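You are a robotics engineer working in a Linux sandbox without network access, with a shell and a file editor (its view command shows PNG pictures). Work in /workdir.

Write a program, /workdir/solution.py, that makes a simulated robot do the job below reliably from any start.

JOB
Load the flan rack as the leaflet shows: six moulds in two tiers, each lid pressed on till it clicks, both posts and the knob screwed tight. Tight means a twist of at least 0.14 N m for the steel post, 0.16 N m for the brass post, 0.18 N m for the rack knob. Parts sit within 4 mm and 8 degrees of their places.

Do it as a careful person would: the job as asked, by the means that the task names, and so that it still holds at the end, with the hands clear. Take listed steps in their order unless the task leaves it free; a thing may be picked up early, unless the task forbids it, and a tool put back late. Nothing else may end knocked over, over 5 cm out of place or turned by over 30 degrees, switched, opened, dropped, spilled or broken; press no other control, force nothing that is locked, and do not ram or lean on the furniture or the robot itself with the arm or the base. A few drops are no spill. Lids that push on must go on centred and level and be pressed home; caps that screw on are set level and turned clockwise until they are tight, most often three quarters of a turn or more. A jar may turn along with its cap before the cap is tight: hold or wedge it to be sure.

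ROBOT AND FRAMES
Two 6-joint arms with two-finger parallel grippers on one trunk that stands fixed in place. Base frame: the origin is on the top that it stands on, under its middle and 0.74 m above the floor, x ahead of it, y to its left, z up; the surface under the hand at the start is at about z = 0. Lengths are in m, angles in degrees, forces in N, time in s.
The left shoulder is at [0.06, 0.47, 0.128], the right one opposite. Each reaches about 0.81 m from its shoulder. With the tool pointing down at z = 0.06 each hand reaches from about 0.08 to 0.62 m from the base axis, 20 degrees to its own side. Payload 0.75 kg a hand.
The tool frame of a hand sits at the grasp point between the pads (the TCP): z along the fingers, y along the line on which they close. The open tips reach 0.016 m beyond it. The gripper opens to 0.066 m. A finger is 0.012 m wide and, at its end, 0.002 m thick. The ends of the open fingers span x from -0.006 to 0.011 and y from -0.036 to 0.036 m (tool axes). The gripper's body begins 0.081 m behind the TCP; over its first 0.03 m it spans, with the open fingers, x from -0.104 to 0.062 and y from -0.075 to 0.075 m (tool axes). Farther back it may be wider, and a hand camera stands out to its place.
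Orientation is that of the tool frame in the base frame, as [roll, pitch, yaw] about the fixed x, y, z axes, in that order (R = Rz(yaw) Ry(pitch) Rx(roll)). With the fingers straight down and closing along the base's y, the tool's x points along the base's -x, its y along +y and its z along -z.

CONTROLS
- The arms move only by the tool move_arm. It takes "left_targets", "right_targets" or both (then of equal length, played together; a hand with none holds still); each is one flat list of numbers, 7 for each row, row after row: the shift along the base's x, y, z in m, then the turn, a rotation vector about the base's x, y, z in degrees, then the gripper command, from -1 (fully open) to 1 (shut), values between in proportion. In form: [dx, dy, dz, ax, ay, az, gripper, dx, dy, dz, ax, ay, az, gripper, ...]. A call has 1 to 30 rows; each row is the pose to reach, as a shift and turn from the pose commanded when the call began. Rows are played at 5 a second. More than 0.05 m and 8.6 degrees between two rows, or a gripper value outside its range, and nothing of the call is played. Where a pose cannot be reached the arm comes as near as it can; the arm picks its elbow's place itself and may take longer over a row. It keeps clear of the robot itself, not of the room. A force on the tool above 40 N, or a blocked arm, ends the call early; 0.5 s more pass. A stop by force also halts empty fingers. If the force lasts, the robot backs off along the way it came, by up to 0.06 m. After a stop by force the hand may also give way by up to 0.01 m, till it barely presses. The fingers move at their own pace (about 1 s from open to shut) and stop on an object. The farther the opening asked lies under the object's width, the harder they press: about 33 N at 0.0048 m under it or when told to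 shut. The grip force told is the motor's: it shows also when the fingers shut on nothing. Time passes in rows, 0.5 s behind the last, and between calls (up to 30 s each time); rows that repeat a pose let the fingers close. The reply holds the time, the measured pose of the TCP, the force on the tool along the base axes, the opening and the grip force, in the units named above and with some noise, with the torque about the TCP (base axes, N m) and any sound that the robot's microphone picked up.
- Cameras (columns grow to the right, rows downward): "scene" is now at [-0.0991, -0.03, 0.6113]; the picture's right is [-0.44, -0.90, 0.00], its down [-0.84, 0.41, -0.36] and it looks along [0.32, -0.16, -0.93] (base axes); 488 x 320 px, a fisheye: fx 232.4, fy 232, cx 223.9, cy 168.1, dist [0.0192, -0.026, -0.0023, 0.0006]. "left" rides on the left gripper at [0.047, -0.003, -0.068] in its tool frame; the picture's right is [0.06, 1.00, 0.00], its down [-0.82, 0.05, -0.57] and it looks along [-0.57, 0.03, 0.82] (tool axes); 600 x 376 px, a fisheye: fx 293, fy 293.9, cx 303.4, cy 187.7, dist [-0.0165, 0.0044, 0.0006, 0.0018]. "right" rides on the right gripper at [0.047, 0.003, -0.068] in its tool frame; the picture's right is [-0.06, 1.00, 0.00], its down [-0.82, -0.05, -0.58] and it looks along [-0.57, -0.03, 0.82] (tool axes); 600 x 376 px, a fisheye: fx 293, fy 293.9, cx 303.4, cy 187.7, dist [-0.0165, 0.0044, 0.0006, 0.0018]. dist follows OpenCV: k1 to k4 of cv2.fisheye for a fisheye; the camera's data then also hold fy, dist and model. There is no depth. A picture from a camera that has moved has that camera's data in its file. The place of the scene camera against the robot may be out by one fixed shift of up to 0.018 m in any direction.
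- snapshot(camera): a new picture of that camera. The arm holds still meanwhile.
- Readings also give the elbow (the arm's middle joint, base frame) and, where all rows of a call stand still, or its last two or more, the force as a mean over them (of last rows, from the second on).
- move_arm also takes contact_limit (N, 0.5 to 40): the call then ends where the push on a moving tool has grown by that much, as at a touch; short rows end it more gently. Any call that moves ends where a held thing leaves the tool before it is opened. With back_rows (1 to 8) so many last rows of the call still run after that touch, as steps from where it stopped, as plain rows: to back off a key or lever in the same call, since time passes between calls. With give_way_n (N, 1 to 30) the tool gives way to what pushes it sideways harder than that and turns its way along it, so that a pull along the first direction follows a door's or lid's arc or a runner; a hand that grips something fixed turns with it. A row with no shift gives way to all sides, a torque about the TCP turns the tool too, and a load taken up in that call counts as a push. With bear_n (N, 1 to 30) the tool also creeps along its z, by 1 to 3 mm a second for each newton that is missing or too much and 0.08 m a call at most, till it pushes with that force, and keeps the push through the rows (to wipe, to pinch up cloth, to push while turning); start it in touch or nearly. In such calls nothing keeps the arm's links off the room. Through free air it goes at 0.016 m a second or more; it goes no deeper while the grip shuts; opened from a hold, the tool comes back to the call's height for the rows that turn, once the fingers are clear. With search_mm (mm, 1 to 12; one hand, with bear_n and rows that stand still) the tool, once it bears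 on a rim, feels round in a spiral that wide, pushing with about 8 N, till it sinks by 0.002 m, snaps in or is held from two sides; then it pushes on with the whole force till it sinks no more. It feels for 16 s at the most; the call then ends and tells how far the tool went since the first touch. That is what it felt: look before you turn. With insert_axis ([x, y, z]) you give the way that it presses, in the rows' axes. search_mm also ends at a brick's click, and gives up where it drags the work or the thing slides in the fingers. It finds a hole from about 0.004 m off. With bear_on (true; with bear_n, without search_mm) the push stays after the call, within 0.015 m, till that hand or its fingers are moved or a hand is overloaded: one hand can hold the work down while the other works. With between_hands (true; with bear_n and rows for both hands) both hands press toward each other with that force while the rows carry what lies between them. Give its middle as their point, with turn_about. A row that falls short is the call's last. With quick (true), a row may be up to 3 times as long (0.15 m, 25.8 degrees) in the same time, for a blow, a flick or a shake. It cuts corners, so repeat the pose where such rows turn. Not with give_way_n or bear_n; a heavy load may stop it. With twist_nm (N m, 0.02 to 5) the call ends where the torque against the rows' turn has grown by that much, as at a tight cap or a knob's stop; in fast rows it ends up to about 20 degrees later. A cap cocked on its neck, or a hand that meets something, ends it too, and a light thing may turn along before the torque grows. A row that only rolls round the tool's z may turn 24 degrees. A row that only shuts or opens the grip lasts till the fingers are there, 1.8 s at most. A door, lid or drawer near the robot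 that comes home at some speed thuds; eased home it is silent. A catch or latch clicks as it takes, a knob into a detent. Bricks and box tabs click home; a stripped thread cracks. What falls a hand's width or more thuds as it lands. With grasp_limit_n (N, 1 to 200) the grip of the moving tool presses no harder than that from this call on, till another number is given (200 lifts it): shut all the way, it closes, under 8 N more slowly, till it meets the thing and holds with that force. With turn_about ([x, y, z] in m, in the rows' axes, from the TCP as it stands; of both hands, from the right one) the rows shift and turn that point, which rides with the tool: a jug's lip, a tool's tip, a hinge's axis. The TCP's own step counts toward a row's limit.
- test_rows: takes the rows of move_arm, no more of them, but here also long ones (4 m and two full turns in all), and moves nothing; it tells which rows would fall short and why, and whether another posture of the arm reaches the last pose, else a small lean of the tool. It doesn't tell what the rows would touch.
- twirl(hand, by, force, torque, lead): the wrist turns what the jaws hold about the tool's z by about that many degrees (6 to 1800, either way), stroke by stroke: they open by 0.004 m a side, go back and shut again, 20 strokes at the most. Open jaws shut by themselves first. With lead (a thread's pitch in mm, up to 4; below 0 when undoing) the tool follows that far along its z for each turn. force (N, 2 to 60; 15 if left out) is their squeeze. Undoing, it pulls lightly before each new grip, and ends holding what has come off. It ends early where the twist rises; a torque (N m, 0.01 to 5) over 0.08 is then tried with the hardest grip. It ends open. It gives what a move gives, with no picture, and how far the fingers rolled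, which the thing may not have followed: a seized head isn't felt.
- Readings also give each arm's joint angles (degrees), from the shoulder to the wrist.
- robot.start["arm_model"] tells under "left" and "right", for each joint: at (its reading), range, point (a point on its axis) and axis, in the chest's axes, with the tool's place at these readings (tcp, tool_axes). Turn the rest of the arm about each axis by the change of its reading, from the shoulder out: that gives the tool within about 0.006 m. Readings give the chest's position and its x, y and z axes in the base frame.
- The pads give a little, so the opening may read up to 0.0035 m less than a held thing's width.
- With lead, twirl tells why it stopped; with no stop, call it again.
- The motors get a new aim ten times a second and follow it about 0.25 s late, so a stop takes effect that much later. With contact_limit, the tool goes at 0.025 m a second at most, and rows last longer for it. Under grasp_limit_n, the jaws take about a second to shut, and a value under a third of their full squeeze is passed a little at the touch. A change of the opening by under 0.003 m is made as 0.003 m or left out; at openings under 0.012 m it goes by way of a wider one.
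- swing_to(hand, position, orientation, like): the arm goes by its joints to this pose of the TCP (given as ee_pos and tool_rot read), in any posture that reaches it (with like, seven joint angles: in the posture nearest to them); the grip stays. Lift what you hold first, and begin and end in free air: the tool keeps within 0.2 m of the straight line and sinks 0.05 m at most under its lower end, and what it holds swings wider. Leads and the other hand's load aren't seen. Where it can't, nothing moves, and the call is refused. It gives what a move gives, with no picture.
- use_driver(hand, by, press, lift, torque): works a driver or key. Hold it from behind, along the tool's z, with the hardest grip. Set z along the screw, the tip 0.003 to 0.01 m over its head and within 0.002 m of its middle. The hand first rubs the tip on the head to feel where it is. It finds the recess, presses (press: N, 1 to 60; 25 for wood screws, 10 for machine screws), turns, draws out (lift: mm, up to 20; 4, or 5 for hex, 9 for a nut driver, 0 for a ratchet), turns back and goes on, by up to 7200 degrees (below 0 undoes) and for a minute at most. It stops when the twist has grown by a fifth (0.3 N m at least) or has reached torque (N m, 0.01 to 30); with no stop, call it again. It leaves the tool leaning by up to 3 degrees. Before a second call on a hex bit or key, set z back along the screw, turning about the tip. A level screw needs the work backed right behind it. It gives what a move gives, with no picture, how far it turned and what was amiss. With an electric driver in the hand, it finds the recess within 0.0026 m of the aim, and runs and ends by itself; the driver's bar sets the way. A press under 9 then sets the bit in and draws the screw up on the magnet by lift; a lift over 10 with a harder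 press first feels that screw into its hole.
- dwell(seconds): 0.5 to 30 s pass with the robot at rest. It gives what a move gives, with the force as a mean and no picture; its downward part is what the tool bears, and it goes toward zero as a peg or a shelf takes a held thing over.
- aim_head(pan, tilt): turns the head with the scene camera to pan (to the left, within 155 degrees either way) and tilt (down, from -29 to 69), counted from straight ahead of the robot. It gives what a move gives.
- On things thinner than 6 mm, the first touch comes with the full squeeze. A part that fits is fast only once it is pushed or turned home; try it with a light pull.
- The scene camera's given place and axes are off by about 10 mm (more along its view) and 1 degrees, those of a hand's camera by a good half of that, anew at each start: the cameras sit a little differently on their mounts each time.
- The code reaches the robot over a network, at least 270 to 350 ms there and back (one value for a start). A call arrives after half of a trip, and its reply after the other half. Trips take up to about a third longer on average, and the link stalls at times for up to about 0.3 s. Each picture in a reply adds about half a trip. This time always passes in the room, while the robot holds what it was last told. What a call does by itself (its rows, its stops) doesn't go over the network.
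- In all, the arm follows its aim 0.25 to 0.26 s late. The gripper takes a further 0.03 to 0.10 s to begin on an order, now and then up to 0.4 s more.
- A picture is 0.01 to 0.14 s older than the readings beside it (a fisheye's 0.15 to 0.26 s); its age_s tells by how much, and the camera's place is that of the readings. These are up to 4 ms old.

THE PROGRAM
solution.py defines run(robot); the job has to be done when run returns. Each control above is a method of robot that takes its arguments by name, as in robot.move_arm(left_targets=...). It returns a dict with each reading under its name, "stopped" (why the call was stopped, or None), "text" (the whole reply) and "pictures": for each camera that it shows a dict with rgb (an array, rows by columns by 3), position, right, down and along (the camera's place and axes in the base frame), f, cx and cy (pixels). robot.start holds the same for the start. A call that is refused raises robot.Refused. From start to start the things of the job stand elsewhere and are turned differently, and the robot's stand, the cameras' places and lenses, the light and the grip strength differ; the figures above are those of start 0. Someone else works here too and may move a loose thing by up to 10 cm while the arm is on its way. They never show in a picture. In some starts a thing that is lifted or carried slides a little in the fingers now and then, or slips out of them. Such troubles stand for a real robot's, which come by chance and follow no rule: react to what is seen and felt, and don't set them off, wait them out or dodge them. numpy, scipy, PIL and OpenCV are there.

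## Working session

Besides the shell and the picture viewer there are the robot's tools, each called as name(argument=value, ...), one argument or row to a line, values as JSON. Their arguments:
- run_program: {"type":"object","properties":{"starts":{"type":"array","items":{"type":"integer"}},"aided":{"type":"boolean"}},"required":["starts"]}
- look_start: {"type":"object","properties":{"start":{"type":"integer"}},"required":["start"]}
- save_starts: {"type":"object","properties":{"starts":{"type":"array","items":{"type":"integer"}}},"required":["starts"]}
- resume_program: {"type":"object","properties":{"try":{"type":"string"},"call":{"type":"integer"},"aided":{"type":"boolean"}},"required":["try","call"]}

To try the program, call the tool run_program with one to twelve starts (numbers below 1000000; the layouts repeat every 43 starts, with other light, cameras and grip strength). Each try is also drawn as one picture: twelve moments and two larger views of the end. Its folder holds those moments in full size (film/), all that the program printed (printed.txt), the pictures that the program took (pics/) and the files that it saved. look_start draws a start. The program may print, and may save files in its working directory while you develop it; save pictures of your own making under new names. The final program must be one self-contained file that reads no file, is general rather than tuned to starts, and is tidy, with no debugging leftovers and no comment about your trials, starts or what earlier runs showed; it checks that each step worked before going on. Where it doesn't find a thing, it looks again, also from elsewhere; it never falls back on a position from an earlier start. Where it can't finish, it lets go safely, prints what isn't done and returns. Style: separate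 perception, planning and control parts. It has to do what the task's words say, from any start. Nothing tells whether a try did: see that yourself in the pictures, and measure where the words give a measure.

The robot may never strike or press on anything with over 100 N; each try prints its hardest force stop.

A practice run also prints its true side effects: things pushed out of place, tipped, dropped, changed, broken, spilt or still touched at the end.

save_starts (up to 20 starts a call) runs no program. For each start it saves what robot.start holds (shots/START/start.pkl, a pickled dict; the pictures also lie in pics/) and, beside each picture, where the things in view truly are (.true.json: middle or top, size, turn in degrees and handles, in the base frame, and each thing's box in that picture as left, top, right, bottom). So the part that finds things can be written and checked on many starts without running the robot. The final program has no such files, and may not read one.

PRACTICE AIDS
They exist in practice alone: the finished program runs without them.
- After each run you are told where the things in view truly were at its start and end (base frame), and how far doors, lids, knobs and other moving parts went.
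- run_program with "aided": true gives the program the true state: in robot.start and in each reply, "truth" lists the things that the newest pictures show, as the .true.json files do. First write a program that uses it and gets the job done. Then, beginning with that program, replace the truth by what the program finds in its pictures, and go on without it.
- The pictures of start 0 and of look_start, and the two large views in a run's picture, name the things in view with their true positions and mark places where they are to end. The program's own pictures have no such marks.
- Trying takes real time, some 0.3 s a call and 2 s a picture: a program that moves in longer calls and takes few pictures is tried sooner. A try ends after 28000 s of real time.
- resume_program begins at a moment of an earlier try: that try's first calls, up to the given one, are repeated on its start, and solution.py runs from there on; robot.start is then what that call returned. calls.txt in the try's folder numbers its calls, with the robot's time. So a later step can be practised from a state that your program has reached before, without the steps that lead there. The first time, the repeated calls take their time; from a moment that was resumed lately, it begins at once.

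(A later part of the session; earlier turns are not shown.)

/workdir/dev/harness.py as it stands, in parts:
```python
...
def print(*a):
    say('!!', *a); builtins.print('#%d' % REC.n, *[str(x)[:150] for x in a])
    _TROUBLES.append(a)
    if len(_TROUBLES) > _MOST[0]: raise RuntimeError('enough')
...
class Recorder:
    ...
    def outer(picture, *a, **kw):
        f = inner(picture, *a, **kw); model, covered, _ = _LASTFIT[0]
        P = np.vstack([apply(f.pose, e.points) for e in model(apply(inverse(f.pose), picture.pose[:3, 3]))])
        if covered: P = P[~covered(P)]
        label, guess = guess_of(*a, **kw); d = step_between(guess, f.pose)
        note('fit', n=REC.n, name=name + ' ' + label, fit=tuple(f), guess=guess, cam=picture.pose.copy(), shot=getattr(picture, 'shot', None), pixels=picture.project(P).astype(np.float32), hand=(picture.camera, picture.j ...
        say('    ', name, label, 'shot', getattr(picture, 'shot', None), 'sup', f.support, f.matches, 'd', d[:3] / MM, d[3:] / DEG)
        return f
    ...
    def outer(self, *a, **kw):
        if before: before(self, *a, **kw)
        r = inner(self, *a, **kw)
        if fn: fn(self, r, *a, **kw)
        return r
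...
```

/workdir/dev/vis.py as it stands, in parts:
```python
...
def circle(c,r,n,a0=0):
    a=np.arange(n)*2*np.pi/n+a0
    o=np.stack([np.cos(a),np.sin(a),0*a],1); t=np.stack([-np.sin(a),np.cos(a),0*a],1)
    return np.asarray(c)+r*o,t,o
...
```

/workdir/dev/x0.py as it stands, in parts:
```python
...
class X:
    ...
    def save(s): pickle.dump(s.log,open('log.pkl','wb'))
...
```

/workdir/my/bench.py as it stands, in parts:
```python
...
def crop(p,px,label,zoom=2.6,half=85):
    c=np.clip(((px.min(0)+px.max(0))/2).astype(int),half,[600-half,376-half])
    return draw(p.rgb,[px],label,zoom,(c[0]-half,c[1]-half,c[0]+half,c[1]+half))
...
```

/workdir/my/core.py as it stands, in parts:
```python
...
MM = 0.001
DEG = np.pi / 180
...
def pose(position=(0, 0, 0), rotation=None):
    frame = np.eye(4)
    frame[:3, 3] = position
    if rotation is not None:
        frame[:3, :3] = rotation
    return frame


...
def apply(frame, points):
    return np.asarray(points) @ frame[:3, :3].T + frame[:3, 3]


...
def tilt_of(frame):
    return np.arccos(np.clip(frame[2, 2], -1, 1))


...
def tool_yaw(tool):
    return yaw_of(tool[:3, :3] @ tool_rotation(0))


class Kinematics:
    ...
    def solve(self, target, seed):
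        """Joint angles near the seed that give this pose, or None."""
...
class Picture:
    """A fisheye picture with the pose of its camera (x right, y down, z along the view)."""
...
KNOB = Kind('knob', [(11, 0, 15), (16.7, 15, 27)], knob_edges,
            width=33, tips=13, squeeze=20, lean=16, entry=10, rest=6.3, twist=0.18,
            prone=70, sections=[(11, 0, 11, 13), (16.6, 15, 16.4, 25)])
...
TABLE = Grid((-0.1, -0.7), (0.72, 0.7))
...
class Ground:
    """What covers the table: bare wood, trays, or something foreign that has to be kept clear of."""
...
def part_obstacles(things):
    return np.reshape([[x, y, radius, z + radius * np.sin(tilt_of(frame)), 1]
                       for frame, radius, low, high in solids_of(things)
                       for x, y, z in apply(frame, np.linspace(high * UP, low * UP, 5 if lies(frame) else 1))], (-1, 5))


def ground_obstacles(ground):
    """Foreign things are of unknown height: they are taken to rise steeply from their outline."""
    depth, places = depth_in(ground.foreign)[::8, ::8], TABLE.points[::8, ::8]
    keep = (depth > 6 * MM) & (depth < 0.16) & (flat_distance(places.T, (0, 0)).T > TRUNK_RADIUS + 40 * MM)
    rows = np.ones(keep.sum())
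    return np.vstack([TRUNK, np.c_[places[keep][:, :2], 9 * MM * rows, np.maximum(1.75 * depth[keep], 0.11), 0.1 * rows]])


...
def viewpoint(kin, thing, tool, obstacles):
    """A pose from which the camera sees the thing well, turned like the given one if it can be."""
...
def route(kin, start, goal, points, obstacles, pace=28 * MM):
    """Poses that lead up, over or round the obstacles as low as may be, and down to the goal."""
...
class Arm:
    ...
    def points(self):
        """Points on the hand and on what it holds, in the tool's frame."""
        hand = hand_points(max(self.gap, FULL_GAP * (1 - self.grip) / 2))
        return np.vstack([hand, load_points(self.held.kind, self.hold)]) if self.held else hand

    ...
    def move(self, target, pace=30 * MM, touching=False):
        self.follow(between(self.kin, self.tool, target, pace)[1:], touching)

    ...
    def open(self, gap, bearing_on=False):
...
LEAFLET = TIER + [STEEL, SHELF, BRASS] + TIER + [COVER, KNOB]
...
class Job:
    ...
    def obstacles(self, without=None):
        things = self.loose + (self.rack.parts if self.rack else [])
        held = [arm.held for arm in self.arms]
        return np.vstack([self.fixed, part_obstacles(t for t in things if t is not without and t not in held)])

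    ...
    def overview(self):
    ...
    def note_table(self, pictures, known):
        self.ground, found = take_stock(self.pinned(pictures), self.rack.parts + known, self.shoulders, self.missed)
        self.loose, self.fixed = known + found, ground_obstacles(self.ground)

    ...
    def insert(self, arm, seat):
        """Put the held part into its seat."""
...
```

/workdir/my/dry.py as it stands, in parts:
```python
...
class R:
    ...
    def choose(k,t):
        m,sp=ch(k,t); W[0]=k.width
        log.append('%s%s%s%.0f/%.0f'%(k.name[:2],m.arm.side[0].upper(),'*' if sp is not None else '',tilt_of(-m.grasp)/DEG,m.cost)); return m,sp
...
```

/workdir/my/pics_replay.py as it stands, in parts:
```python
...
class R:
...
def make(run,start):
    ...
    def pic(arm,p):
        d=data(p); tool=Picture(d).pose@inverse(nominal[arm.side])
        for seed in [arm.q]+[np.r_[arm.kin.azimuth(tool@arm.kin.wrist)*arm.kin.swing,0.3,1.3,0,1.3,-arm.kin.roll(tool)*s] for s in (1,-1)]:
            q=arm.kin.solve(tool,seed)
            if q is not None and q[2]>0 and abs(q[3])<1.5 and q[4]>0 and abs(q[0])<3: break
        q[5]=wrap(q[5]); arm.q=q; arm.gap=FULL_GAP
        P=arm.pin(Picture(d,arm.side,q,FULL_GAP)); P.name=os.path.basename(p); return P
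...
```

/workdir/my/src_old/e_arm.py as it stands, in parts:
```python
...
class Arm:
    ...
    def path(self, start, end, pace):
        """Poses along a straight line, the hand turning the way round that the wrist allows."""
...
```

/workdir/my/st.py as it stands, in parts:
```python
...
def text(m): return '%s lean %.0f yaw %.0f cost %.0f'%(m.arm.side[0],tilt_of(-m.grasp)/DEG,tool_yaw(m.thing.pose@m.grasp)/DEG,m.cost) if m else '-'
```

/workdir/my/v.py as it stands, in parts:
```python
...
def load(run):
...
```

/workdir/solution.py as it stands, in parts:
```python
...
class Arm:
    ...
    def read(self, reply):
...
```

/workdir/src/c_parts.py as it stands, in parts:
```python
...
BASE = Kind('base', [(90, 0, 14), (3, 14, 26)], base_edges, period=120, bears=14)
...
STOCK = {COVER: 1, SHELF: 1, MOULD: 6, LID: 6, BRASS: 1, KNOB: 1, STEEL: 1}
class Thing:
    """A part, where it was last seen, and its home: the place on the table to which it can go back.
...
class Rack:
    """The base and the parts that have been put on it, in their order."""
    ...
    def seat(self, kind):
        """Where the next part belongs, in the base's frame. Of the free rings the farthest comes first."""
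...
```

View /tmp/m1.png

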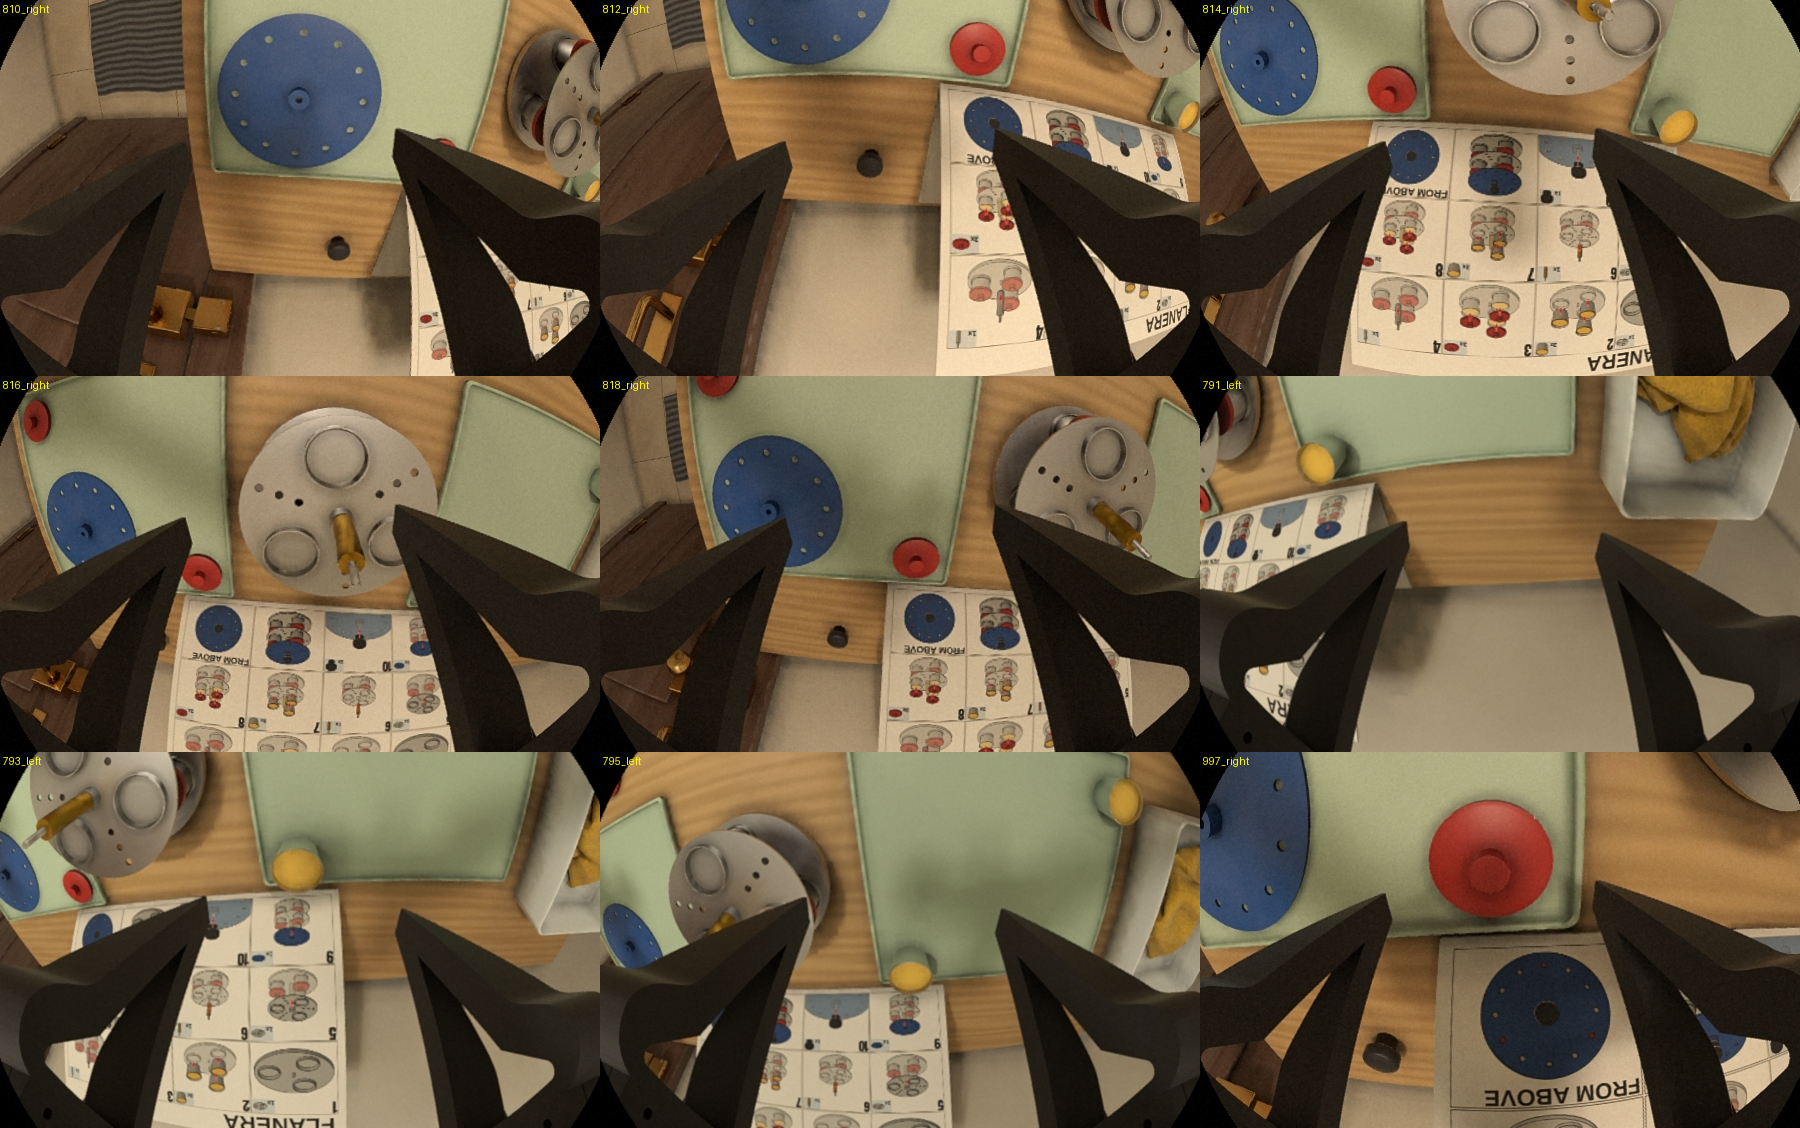

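View /workdir/runs/044_start39/film/09_1738s.png

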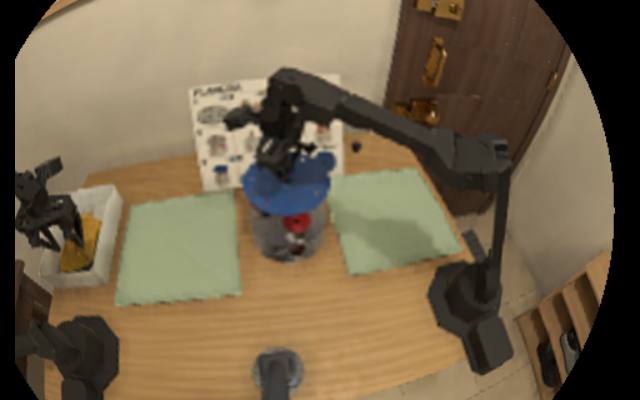

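```bash
cd /workdir; cat > my/r39.py <<'E'
import sys; sys.path.insert(0,'/workdir/my')
from pics_replay import *
job=make('044_start39',39)
for a,(o,m) in zip(job.arms,pickle.load(open('/tmp/cal39.pkl','rb'))): a.offsets,a.mount=o,m
def ray(P,px):
    d=(np.array(px)-P.centre)/P.focal; b=np.linalg.norm(d); a=b
    for _ in range(10): a=b/(1+a*a*np.polyval(P.dist[::-1],a*a))
    return P.pose[:3,3],P.pose[:3,:3]@np.r_[d/b*np.sin(a),np.cos(a)]
def on(P,px,z=0):
    o,d=ray(P,px); return o+d*(z-o[2])/d[2]
def tri(*obs):
    A=np.zeros((3,3));b=np.zeros(3)
    for P,px in obs:
        o,d=ray(P,px); M=np.eye(3)-np.outer(d,d); A+=M;b+=M@o
    return np.linalg.solve(A,b)
if __name__=='__main__':
    p={n:job.pic(n) for n in (810,812,814,816,818,791,793,795,997)}
    print('foot right',on(p[812],(340,84))/MM,on(p[814],(173,121))/MM,on(p[818],(288,206))/MM)
    print('foot left',on(p[791],(174,107))/MM,on(p[793],(338,137))/MM,on(p[795],(342,233))/MM)
    print('back right',on(p[812],(318,204))/MM,on(p[810],(370,278))/MM,'table back',on(p[812],(200,200))/MM,on(p[791],(300,208))/MM)
    S=Picture(R.start['pictures']['scene'])
    k=S.rgb.shape[1]/640
    print(S.rgb.shape)
    o,d=ray(p[814],(151,368)); 
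    for y in (-0.27,-0.265): print('top right', (o+d*(y-o[1])/d[1])/MM)
    o,d=ray(p[812],(337,375)); print(o,d*100)
E
python my/r39.py
```

```text
foot right [ 520.9 -265.8    0. ] [ 519.1 -269.8    0. ] [ 519.7 -267.1    0. ]
foot left [ 524.9  149.3    0. ] [ 525.5  152.4    0. ] [ 529.3  151.2    0. ]
back right [ 718.3 -269.6    0. ] [ 724.9 -266.4    0. ] table back [ 723. -456.    0.] [ 715.   294.2    0. ]
(320, 488, 3)
top right [ 665.6 -270.   271.2]
top right [ 654.1 -265.   272.3]
[ 0.4 -0.3  0.3] [ 97.   18.4 -16.2]
```

```bash
cd /workdir; sed -n 1,200p src/c_parts.py
```

```text
# ======================================================================================
# Perception: the parts (each in its own frame, with the origin in the middle of its foot)
# ======================================================================================
PLATE_RADIUS = 90 * MM
RING_CIRCLE, HOLE_CIRCLE = 56 * MM, 70 * MM
BASE_TOP = 14 * MM
SHEET = 2 * MM
HUB_TOP = 14 * MM
STEEL_BODY, BRASS_BODY, STUD = 68 * MM, 57 * MM, 24 * MM
MOULD_TOP = 42 * MM
TRAY_FLOOR = 6 * MM
FULL_GAP = 66 * MM
TRUNK_RADIUS, MOUNT_RADIUS = 50 * MM, 110 * MM


def arc(radius, height, eye, low=-np.inf, high=np.inf, channel='colour', sign=1, strength=0.03,
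        count=48, centre=(0, 0)):
    """That part of a circle whose outside faces the eye by between low and high."""
    edges = circle_edges(radius, height, channel, sign, strength, count, centre)
    faces = facing(edges, eye)
    return only(edges, (faces > low) & (faces < high))


def flanks(bottom, top, eye, count=12):
    """The two outlines of an upright cylinder or cone; its bottom and top are each a radius and a height."""
    spread = np.arccos(min(bottom[0] / np.hypot(eye[0], eye[1]), 1.0))
    sides = heading(np.arctan2(eye[1], eye[0]) + np.array([spread, -spread]))
    return [line_edges(bottom[0] * side + bottom[1] * UP, top[0] * side + top[1] * UP, side, 'colour', 1, 0.025,
                       count) for side in sides]


def ring_centres(top):
    return RING_CIRCLE * heading(np.arange(3) * 120 * DEG) + top * UP


def ring_edges(top, eye):
    walls = ((23.1, 0, -np.inf, -0.1, -1), (24.5, 6.8, -np.inf, -0.1, 1),
             (26, 0, 0.3, np.inf, 1), (26, 6.8, 0.3, np.inf, -1))
    return [arc(radius * MM, top + height * MM, eye, low, high, 'shade', sign, 0.03, 40, centre)
            for centre in ring_centres(top) for radius, height, low, high, sign in walls]


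def hub_edges(eye):
    return [arc(11 * MM, HUB_TOP, eye, strength=0.02, count=36),
            arc(3.5 * MM, HUB_TOP, eye, count=24)]


def base_edges(eye):
    return [arc(PLATE_RADIUS, BASE_TOP, eye, channel='warm', strength=0.02, count=120)
            ] + ring_edges(BASE_TOP, eye)


def ringed_edges(eye):
    return [arc(PLATE_RADIUS, SHEET, eye, count=120)] + ring_edges(SHEET, eye)


def shelf_edges(eye):
    holes = [arc(3.8 * MM, SHEET, eye, count=10, centre=radius * MM * way)
             for radius in (40, 57.8, 75.9) for way in heading(np.array([60, 180, 300]) * DEG)]
    return ringed_edges(eye) + hub_edges(eye) + holes


def hubbed_edges(eye):
    return [arc(PLATE_RADIUS, SHEET, eye, count=120)] + hub_edges(eye)


def cover_edges(eye):
    holes = [arc(4.2 * MM, SHEET, eye, low=0, channel='warm', sign=-1, strength=0.04, count=12, centre=centre)
             for centre in HOLE_CIRCLE * heading(np.arange(12) * 30 * DEG)]
    return [arc(PLATE_RADIUS, SHEET, eye, channel='warm', strength=0.04, count=120)] + hub_edges(eye) + holes


def mould_edges(eye):
    return [arc(26.5 * MM, MOULD_TOP, eye, channel='yellow', sign=-1, strength=0.04, count=72)]


def close_mould_edges(eye):
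    return [arc(26.4 * MM, MOULD_TOP, eye, low=-0.3, channel='yellow', sign=-1, strength=0.04, count=72),
            arc(26.8 * MM, MOULD_TOP, eye, high=0.1, strength=0.02, count=72),
            arc(24.7 * MM, 35.8 * MM, eye, high=-0.2, channel='shade', strength=0.015, count=72),
            arc(22 * MM, 0, eye, low=0.3)]


def lid_edges(eye):
    return [arc(29.8 * MM, 6 * MM, eye, high=0, channel='red', sign=-1, count=72),
            arc(29.8 * MM, 0, eye, low=0.02, channel='red', sign=-1, count=72),
            arc(8.6 * MM, 20.7 * MM, eye, channel='shade', sign=0, strength=0.02, count=30)]


def close_lid_edges(eye):
    return [arc(29.8 * MM, 6 * MM, eye, channel='red', sign=-1, count=72),
            arc(8.2 * MM, 21 * MM, eye, channel='shade', strength=0.012, count=30)]


def post_edges(radius, body, eye):
    shoulder = arc(radius, body, eye, count=40)
    stud = [(np.eye(4), 3 * MM, body, body + STUD)]
    return ([only(shoulder, ~behind(eye, shoulder.points, stud)), arc(radius, 0, eye, low=0.15, count=30),
             arc(3 * MM, body + STUD - MM, eye, high=-0.1, count=20)]
            + flanks((radius, 0), (radius, body), eye, 20) + flanks((3 * MM, body), (3 * MM, body + STUD), eye, 10))


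def knob_edges(eye):
    return [arc(16.4 * MM, 25 * MM, eye, high=-0.05, channel='shade', count=60),
            arc(16.65 * MM, 15.4 * MM, eye, low=0.08, strength=0.02, count=60)]


def side_edges(sections, eye):
    """The outline of a part that lies on its side; each of its sections is a cylinder or a cone."""
    edges = []
    for bottom, top in sections:
        edges += flanks(bottom, top, eye, int((top[1] - bottom[1]) / (1.8 * MM)))
        for (radius, height), outward in ((bottom, -1), (top, 1)):
            in_view = (eye[2] - height) * outward > 0.25 * np.hypot(eye[0], eye[1])
            edges.append(arc(radius, height, eye, low=-np.inf if in_view else 0, count=int(1.8 * radius / MM)))
    return edges


def lies(frame):
    return tilt_of(frame) > 45 * DEG


def at_rest(frame, slight):
    """The frame of a part at rest: upright, if its tilt is slight. If it lies, its y is level."""
    if lies(frame):
        return pose(frame[:3, 3], rot(np.arctan2(frame[1, 2], frame[0, 2]) * UP) @ rot([0, tilt_of(frame), 0]))
    return frame if tilt_of(frame) > slight else upright(frame[:3, 3], yaw_of(frame))


class Kind:
    """A sort of part. Sizes are given in mm and degrees.

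    solids are its cylinders (radius, from, to) and period the turn after which it looks the same.
    edges(eye) lists what shows of it, and held_edges(eye) what it is found by in the fingers.
    It is gripped where it is width wide, with the finger tips at the height tips, with squeeze N
    and the hand leaning by lean at most. It first meets its seat at the height entry over it, and
    sinks to the height rest; the next part sits on it at the height bears. twist is the torque
    in N m at which it is tight, if it is screwed on; drag is how far it is turned along when
    the part on it is tightened. If it can fall over, it then lies tilted by prone; sections
    (radius and height at the bottom, and at the top) give the outline that it then shows.
    """

    def __init__(self, name, solids, edges, held_edges=None, period=0, width=0, tips=0, squeeze=0, lean=0,
                 entry=0, rest=0, bears=0, twist=0, drag=0, prone=0, sections=()):
        self.name, self.squeeze, self.twist = name, squeeze, twist
        self.edges, self.held_edges = edges, held_edges or edges
        self.side_edges = partial(side_edges, np.reshape(sections, (-1, 2, 2)) * MM)
        self.solids = [tuple(size * MM for size in solid) for solid in solids]
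        self.width, self.tips, self.entry, self.rest, self.bears = np.array([width, tips, entry, rest, bears]) * MM
        self.period, self.lean, self.drag, self.prone = np.array([period, lean, drag, prone]) * DEG
        self.radius, self.height = max(solid[0] for solid in self.solids), self.solids[-1][2]
        self.opening = min(self.width + 18 * MM, FULL_GAP)
        self.clear = self.height - self.tips + 8 * MM

    def outline(self, frame):
        """The edges that show of it in this pose, however it is turned about its own axis."""
        return self.side_edges if lies(frame) else self.held_edges if self.period else self.edges


RINGED = Kind('ringed plate', [(90, 0, 2)], ringed_edges, period=120)
BASE = Kind('base', [(90, 0, 14), (3, 14, 26)], base_edges, period=120, bears=14)
SHELF = Kind('shelf', [(90, 0, 2), (11, 2, 14)], shelf_edges, hubbed_edges, period=120,
             width=22, tips=4, squeeze=30, lean=32, entry=24, bears=14, drag=1.5)
COVER = Kind('cover', [(90, 0, 2), (11, 2, 14)], cover_edges, hubbed_edges, period=30,
             width=22, tips=4, squeeze=30, lean=32, entry=24, bears=14, drag=10)
MOULD = Kind('mould', [(24, 0, 20), (27, 20, 42)], mould_edges, close_mould_edges,
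             width=51, tips=22, squeeze=15, lean=16, entry=7, bears=36.8,
             prone=84, sections=[(22, 0, 26.6, 42)])
LID = Kind('lid', [(30, 0, 7), (8.7, 7, 21)], lid_edges, close_lid_edges,
           width=16, tips=9.5, squeeze=25, lean=16, entry=5, rest=2)
STEEL = Kind('steel post', [(9.5, 0, 68), (3, 68, 92)], partial(post_edges, 9.17 * MM, STEEL_BODY),
             width=19, tips=48, squeeze=40, lean=12, entry=12, rest=4.5, bears=68, twist=0.14,
             prone=90, sections=[(9.2, 0, 9.2, 68), (3, 68, 3, 92)])
BRASS = Kind('brass post', [(9.5, 0, 57), (3, 57, 81)], partial(post_edges, 9.28 * MM, BRASS_BODY),
             width=19, tips=36, squeeze=40, lean=12, entry=10, rest=4, bears=57, twist=0.16,
             prone=90, sections=[(9.2, 0, 9.2, 57), (3, 57, 3, 81)])
KNOB = Kind('knob', [(11, 0, 15), (16.7, 15, 27)], knob_edges,
            width=33, tips=13, squeeze=20, lean=16, entry=10, rest=6.3, twist=0.18,
            prone=70, sections=[(11, 0, 11, 13), (16.6, 15, 16.4, 25)])
POSTS = (BRASS, STEEL)
STOCK = {COVER: 1, SHELF: 1, MOULD: 6, LID: 6, BRASS: 1, KNOB: 1, STEEL: 1}


class Thing:
    """A part, where it was last seen, and its home: the place on the table to which it can go back.

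    It is staged once one hand has put it ready for the other.
    """

    def __init__(self, of_kind, at):
        self.kind, self.pose, self.home, self.staged = of_kind, at, at, False

    @property
    def position(self):
        return self.pose[:3, 3]

    @property
    def extent(self):
```

```bash
cd /workdir; sed -n 200,342p src/c_parts.py | grep -n "class Rack" -A70; cat > my/r39b.py <<'E'
import sys; sys.path.insert(0,'/workdir/my')
from r39 import *
g,loose,base=pickle.load(open('/tmp/g39a.pkl','rb'))
K={k.name:k for k in STOCK}
job.rack=Rack(Thing(BASE,base))
for kind in LEAFLET[:9]: job.rack.parts.append(Thing(kind,job.rack.base.pose@job.rack.seat(kind)))
job.seek(788); pics=job.overview(); print([p.name for p in pics])
job.note_table(pics,[])
print([(t.kind.name,t.position/MM) for t in job.loose])
pickle.dump((job.ground.__dict__,[(t.kind.name,t.pose) for t in job.loose],job.rack.base.pose),open('/tmp/g39b.pkl','wb'))
ims=[]
for G in (g,job.ground.__dict__):
    im=np.zeros(TABLE.shape+(3,),np.uint8); im[G['table']]=(90,90,90); im[G['wood']]=(60,140,200); im[G['tray']]=(100,200,100); im[G['foreign']]=(0,0,200)
    def px(x,y): return (int((y+0.7)/0.002),int((x+0.1)/0.002))
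    cv2.rectangle(im,px(0.52,-0.268),px(0.72,0.151),(255,255,255)); cv2.circle(im,px(0.62,-0.342),8,(255,255,255))
    ims.append(im[::-1,::-1])
cv2.imwrite('/tmp/g.png',np.hstack(ims))
E
python my/r39b.py
```

```text
15:class Rack:
16-    """The base and the parts that have been put on it, in their order."""
17-
18-    def __init__(self, base):
19-        self.base, self.parts, self.level = base, [base], base.position[2]
20-
21-    def level_pose(self):
22-        return upright([*self.base.position[:2], self.level], yaw_of(self.base.pose))
23-
24-    def move_to(self, base_pose):
25-        for part in self.parts[1:]:
26-            part.pose = base_pose @ inverse(self.base.pose) @ part.pose
27-        self.base.pose = base_pose
28-
29-    def bears(self, thing):
30-        return flat_distance(thing.extent[0], self.base.position) < PLATE_RADIUS
31-
32-    def top(self):
33-        """The uppermost plate and what stands on it."""
34-        return self.parts[max(k for k, part in enumerate(self.parts) if part.kind.period):]
35-
36-    def tier(self):
37-        """The same in the base's frame."""
38-        return [Thing(part.kind, inverse(self.base.pose) @ part.pose) for part in self.top()]
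39-
40-    def open_mould(self):
41-        """The first mould without a lid, while the lids of a tier are put on."""
42-        return self.parts[-3]
43-
44-    def seat(self, kind):
45-        """Where the next part belongs, in the base's frame. Of the free rings the farthest comes first."""
46-        tier = self.tier()
47-        if kind is MOULD:
48-            rings = [tier[0].pose @ pose(centre) for centre in ring_centres(tier[0].kind.solids[0][2])]
49-            free = [ring for ring in rings if all(flat_distance(ring[:3, 3], part.position) > 20 * MM for part in tier)]
50-            return max(free, key=lambda ring: (self.base.pose @ ring)[0, 3])
51-        under = tier[-3] if kind is LID else tier[0] if kind.twist else next(p for p in tier if p.kind.twist)
52-        return upright(under.position + under.kind.bears * UP, kind.drag)
53-
54-    def edges(self, eye):
55-        """The edges that show of the uppermost tier, in the base's frame."""
56-        tier, groups = self.tier(), {}
57-        for part in tier:
58-            others = solids_of(other for other in tier[1:] if other is not part)
59-            for edges in part.kind.edges(apply(inverse(part.pose), eye)):
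60-                points, turn = apply(part.pose, edges.points), part.pose[:3, :3].T
61-                rows = np.hstack([points, edges.along @ turn, edges.outward @ turn])
62-                groups.setdefault(edges[3:], []).append(rows[~behind(eye, points, others)])
63-        return [Edges(*np.split(np.vstack(rows), 3, axis=1), *look) for look, rows in groups.items()]
64-
65-
66-def solids_of(things):
67-    return [solid for thing in things for solid in thing.solids()]
68-
69-
70-def behind(eye, points, solids, margin=1.2 * MM):
71-    """Which points have one of the cylinders between them and the eye."""
72-    hidden = np.zeros(len(points), bool)
73-    for frame, radius, low, high in solids:
74-        start = apply(inverse(frame), eye)
75-        sight = apply(inverse(frame), points) - start
76-        crossings = (np.array([[low], [high]]) - start[2]) / np.where(sight[:, 2] == 0, 1e-9, sight[:, 2])
77-        enter, leave = np.clip(np.sort(crossings, axis=0), 0, 0.998)
78-        nearest = np.clip(-sight[:, :2] @ start[:2] / ((sight[:, :2] ** 2).sum(1) + 1e-12), enter, leave)
79-        miss = np.linalg.norm(start[:2] + nearest[:, None] * sight[:, :2], axis=1)
80-        hidden |= (leave > enter) & (miss < radius + margin)
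81-    return hidden
82-
83-
84-# ======================================================================================
85-# Perception: the robot's own fingers
['788_left.png', '791_left.png', '793_left.png', '795_left.png', '797_left.png', '799_left.png', '802_left.png', '805_left.png', '807_left.png', '810_right.png', '812_right.png', '814_right.png', '816_right.png', '818_right.png', '820_right.png', '824_right.png', '827_right.png', '829_right.png']
[('cover', array([ 412., -416.,    6.])), ('mould', array([ 470.,  106.,    6.])), ('mould', array([ 248.,  358.,    6.])), ('mould', array([  92.,  134.,    0.])), ('lid', array([ 472., -234.,    6.])), ('lid', array([ 238., -476.,    6.])), ('lid', array([ 122., -304.,    0.])), ('knob', array([ 622., -344.,    0.]))]
```

View /tmp/g.png

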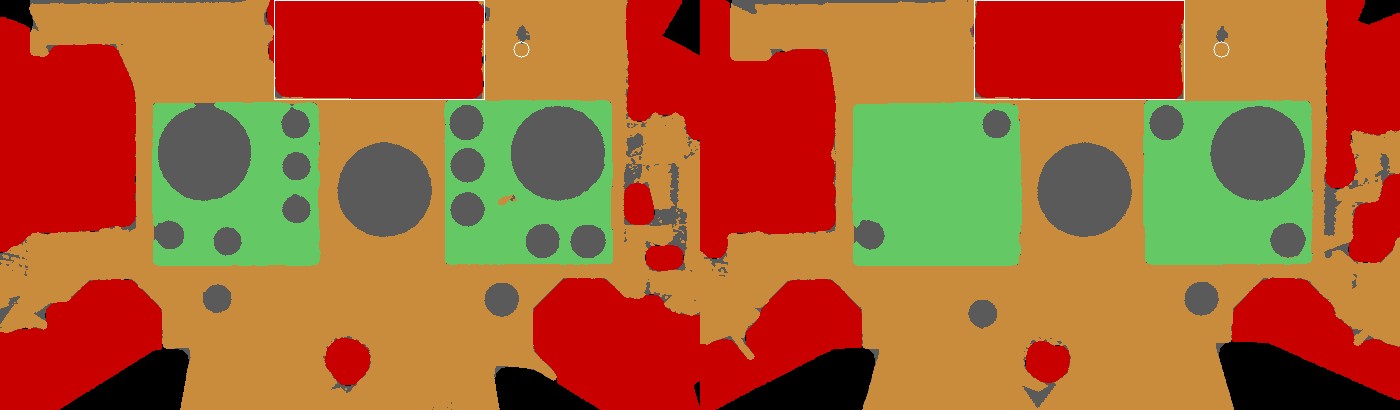

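```bash
cd /workdir; cat my/dry.py; cat > my/r39c.py <<'E'
import sys; sys.path.insert(0,'/workdir/my')
from r39 import *
g,loose,base=pickle.load(open('/tmp/g39b.pkl','rb'))
K={k.name:k for k in STOCK}
job.rack=Rack(Thing(BASE,base))
for kind in LEAFLET[:-1]: job.rack.parts.append(Thing(kind,job.rack.base.pose@job.rack.seat(kind)))
job.ground=Ground.__new__(Ground); job.ground.__dict__.update(g); job.fixed=ground_obstacles(job.ground)
job.loose=[Thing(K[k],p) for k,p in loose if k=='knob']
def clearance(P):
    n1=np.array([-0.27,0.135]);n1/=np.linalg.norm(n1);n2=np.array([0.27,0.065]);n2/=np.linalg.norm(n2)
    return np.max([(P[:,[0,2]]-[0.52,0])@n1,(P[:,[0,2]]-[0.72,0])@n2,-0.268-P[:,1],P[:,1]-0.151,P[:,2]-0.27],axis=0)
arm=job.arms[1]; job.pic(1045)
seat=job.rack.seat(KNOB); move,spot=job.choose(KNOB,job.rack.base.pose@seat)
print(move.cost,tool_yaw(move.thing.pose@move.grasp)/DEG,tilt_of(-move.grasp)/DEG,spot)
thing=move.thing
view=viewpoint(arm.kin,thing,thing.pose@move.grasp,job.obstacles())
R_=route(arm.kin,arm.tool,view,arm.points(),np.vstack([job.obstacles(),part_obstacles([thing])+[0,0,.1,0,0]]))
for i,t in enumerate(R_):
    c=clearance(apply(t,arm.points())); print(i+1,t[:3,3]/MM,'yaw %.0f'%(tool_yaw(t)/DEG),'clear %.0f'%(c.min()/MM),arm.points()[c.argmin()]/MM)
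t=thing.pose@move.grasp; c=clearance(apply(t,arm.points())); print('grasp',c.min()/MM)
E
python my/r39c.py; ls runs | tr '\n' ' '
```

```text
"""Dry run of planning and control against an ideal robot; perception returns its guess."""
import sys,time,pickle; sys.path.insert(0,'/workdir/my')
import core
from core import *
np.set_printoptions(precision=0,suppress=True,linewidth=200)
S=pickle.load(open('/workdir/my/stock.pkl','rb'))
KINDS={k.name:k for k in STOCK}
core.sight=lambda p,k,g,*a,**kw: Fit(g,1,99)
core.sight_held=lambda p,k,t,h: Fit(t@h,1,99)
core.sight_rack=lambda p,r,*a,**kw: Fit(r.base.pose,1,99)
core.likeliest_place=lambda *a: None; core.search_fallen=lambda *a: Fit(None)
core.locate=lambda p,e,g,*a: Fit(g,1,99)
Arm.wind=lambda s,*a,**k: 1
Arm.grips=lambda s,k: s.grip>.99
Arm.look=lambda s: None
T=[0]
def send(s,steps,aim,**o):
    T[0]+=len(steps)*.2+.9
    last=np.zeros(6)
    for st in steps:
        d=step_between(nudged(np.eye(4),last),nudged(np.eye(4),st)); last=st
        if np.linalg.norm(d[:3])>.05 or (np.linalg.norm(d[3:])>8.6*DEG and np.linalg.norm(d[:3])>1e-9): print('ROW',d[:3]/MM,d[3:]/DEG)
    assert len(steps)<=30
    s.aim=aim; lag=s.lag(); s.q=s.q+np.sign(lag)*np.maximum(abs(lag)-s.FRICTION,0)
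    s.gap=max(FULL_GAP*(1-s.grip)/2,W[0]); s.squeeze=30; s.twist=.5 if s.aim[5]*s.kin.spin>0 and len(s.idle_twists)%15==0 else 0
    pass
Arm.send=send
Arm.clicked=lambda s: True
Job.sink=lambda s,arm,kind,tool: arm.move(raised(tool,kind.rest),5*MM)
W=[0]
class R:
    class Refused(Exception): pass
def go(s,verbose):
    R.start=pickle.load(open('/workdir/shots/%d/start.pkl'%s,'rb')); job=Job(R); T[0]=0
    b,g,L=S[s]; job.rack=Rack(Thing(BASE,b)); job.ground=Ground.__new__(Ground); job.ground.__dict__=g
    job.loose=[Thing(KINDS[n],p.copy()) for n,p in L]; job.fixed=ground_obstacles(job.ground)
    for a in job.arms:
        a.aim_known=True; a.move(park_pose(a.kin))
    ch=job.choose; log=[]
    def choose(k,t):
        m,sp=ch(k,t); W[0]=k.width
        log.append('%s%s%s%.0f/%.0f'%(k.name[:2],m.arm.side[0].upper(),'*' if sp is not None else '',tilt_of(-m.grasp)/DEG,m.cost)); return m,sp
    job.choose=choose; t0=time.process_time()
    try:
        while job.undone(): job.step()
    except Trouble as e:
        log.append('TROUBLE %s'%e)
        if verbose: raise
    print(s,'cpu %.0f t %.0f'%(time.process_time()-t0,T[0]),' '.join(log),flush=True)
if __name__=='__main__':
    for s in (map(int,sys.argv[1:]) if sys.argv[1:] else S): go(s,len(sys.argv)==2)
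10.211087096413678 59.99999999999999 0.0 None
1 [338.8 -68.2 219.6] yaw 60 clear 219 [-36.  -78.8 -80. ]
2 [357.6 -86.7 219.6] yaw 60 clear 202 [-36.  -78.8 -80. ]
3 [ 376.5 -105.2  210.3] yaw 60 clear 181 [-36.  -78.8 -80. ]
4 [ 395.3 -123.6  197.6] yaw 60 clear 159 [-36.  -78.8 -80. ]
5 [ 414.1 -142.1  197.6] yaw 60 clear 142 [-36.  -78.8 -80. ]
6 [ 432.9 -160.6  191.4] yaw 60 clear 122 [-36.  -78.8 -80. ]
7 [ 451.7 -179.1  177.2] yaw 60 clear 99 [-36.  -78.8 -80. ]
8 [ 470.6 -197.6  152.2] yaw 60 clear 71 [-36.  -78.8 -80. ]
9 [ 489.4 -216.1  152.2] yaw 60 clear 54 [-36.  -78.8 -80. ]
10 [ 508.2 -234.5  152.2] yaw 60 clear 37 [-36.  -78.8 -80. ]
11 [ 527.  -253.   152.2] yaw 60 clear 21 [-36.  -78.8 -80. ]
12 [ 545.9 -271.5  152.2] yaw 60 clear 6 [-40. -75. -81.]
13 [ 564.7 -290.   146. ] yaw 60 clear -8 [-110.  -35.  -95.]
14 [ 583.5 -308.5  131.9] yaw 60 clear -14 [-110.   -11.7  -95. ]
15 [ 602.3 -327.   103.9] yaw 60 clear -24 [-110.    11.7  -95. ]
16 [ 613.6 -338.1   81.7] yaw 60 clear -28 [-110.    23.3  -95. ]
17 [ 619.3 -343.6   78.9] yaw 60 clear -33 [-110.   35.  -95.]
18 [ 621.2 -345.5   78. ] yaw 60 clear -32 [-110.   35.  -95.]
19 [ 621.2 -345.5   78. ] yaw 60 clear -32 [-110.   35.  -95.]
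grasp -36.76279441628863
002_start1 003_start1 004_start1 004_start2 005_start1 006_start1 007_start1 008_start1 009_start0 009_start11 009_start12 009_start14 009_start16 009_start18 009_start2 009_start3 009_start4 009_start5 009_start7 009_start9 010_start0 010_start3 010_start5 010_start7 011_start12 011_start16 011_start3 011_start5 012_start16 012_start3 013_start16 013_start3 014_start16 014_start3 015_start16 015_start3 016_start3 017_start1 017_start2 017_start3 017_start4 017_start6 017_start8 018_start7 018_start8 018_start9 019_start10 019_start11 020_start11 020_start12 021_start10 021_start13 021_start14 021_start4 021_start8 021_start9 022_start10 022_start15 022_start17 022_start18 022_start19 022_start4 023_start17 024_start17 025_start43 025_start48 025_start50 025_start54 025_start59 025_start61 026_start8 027_start8 028_start8 029_start44 029_start45 029_start46 029_start49 029_start52 029_start55 030_start49 031_start49 032_start44 033_start44 034_start46 035_start47 035_start56 035_start58 035_start62 036_start100 036_start104 036_start90 036_start95 037_start131 037_start134 037_start138 037_start147 038_start134 039_start131 039_start20 039_start21 039_start22 039_start23 039_start24 040_start25 040_start26 040_start27 040_start28 040_start29 040_start30 040_start31 041_start26 041_start27 041_start28 042_start31 042_start32 042_start33 043_start32 044_start34 044_start35 044_start36 044_start37 044_start38 044_start39 044_start40 044_start41 044_start42 044_start75 
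```

```bash
cd /workdir; nproc; python - <<'E'
import glob,os,re,json
from PIL import Image,ImageDraw
best={}
for d in sorted(glob.glob('runs/*')):
    s=int(d.split('start')[1]); 
    n=len(glob.glob(d+'/pics/*.png'))
    src=open(d+'/solution.py').read()
    if n>35 and 'RESUME = (' not in src and os.path.exists(d+'/film/00_0s.png'): best[s%43]=os.path.basename(d)
print(best,len(best))
json.dump(best,open('my/layouts.json','w'))
ks=sorted(best)
for part in (0,1):
    sub=ks[part*24:part*24+24]
    M=Image.new('RGB',(4*480,6*220))
    for k,l in enumerate(sub):
        f=sorted(glob.glob('runs/%s/film/*.png'%best[l]))[1]
        i=Image.open(f).convert('RGB').crop((20,60,620,335)).resize((480,220)); ImageDraw.Draw(i).text((3,3),str(l),fill=(255,255,0)); M.paste(i,(480*(k%4),220*(k//4)))
    M.save('/tmp/L%d.png'%part)
E
```

```text
2Traceback (most recent call last):
  File "<stdin>", line 7, in <module>
FileNotFoundError: [Errno 2] No such file or directory: 'runs/002_start1/solution.py'
```

View /tmp/L0.png

```text
The path /tmp/L0.png does not exist. Please provide a valid path.
```

View /tmp/L1.png

```text
The path /tmp/L1.png does not exist. Please provide a valid path.
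```

```bash
cd /workdir; python - <<'E'
import glob,os,re,json
from PIL import Image,ImageDraw
best={}
for d in sorted(glob.glob('runs/*')):
    if not os.path.exists(d+'/solution.py'): continue
    s=int(d.split('start')[1]); 
    n=len(glob.glob(d+'/pics/*.png'))
    src=open(d+'/solution.py').read()
    if n>30 and 'RESUME = (' not in src and os.path.exists(d+'/film/00_0s.png'): best[s%43]=os.path.basename(d)
print(dict(sorted(best.items())),len(best))
json.dump(best,open('my/layouts.json','w'))
ks=sorted(best)
for part in (0,1):
    sub=ks[part*24:part*24+24]
    M=Image.new('RGB',(4*480,6*220))
    for k,l in enumerate(sub):
        f=sorted(glob.glob('runs/%s/film/*.png'%best[l]))[1]
        i=Image.open(f).convert('RGB').crop((20,60,620,335)).resize((480,220)); ImageDraw.Draw(i).text((3,3),str(l),fill=(255,255,0)); M.paste(i,(480*(k%4),220*(k//4)))
    M.save('/tmp/L%d.png'%part)
E
```

```text
{2: '039_start131', 20: '039_start20', 21: '039_start21', 22: '039_start22', 23: '039_start23', 24: '039_start24', 25: '040_start25', 26: '041_start26', 27: '041_start27', 28: '041_start28', 29: '040_start29', 30: '040_start30', 31: '042_start31', 32: '044_start75', 33: '042_start33', 34: '044_start34', 35: '044_start35', 36: '044_start36', 37: '044_start37', 38: '044_start38', 39: '044_start39', 40: '044_start40', 41: '044_start41', 42: '044_start42'} 24
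```

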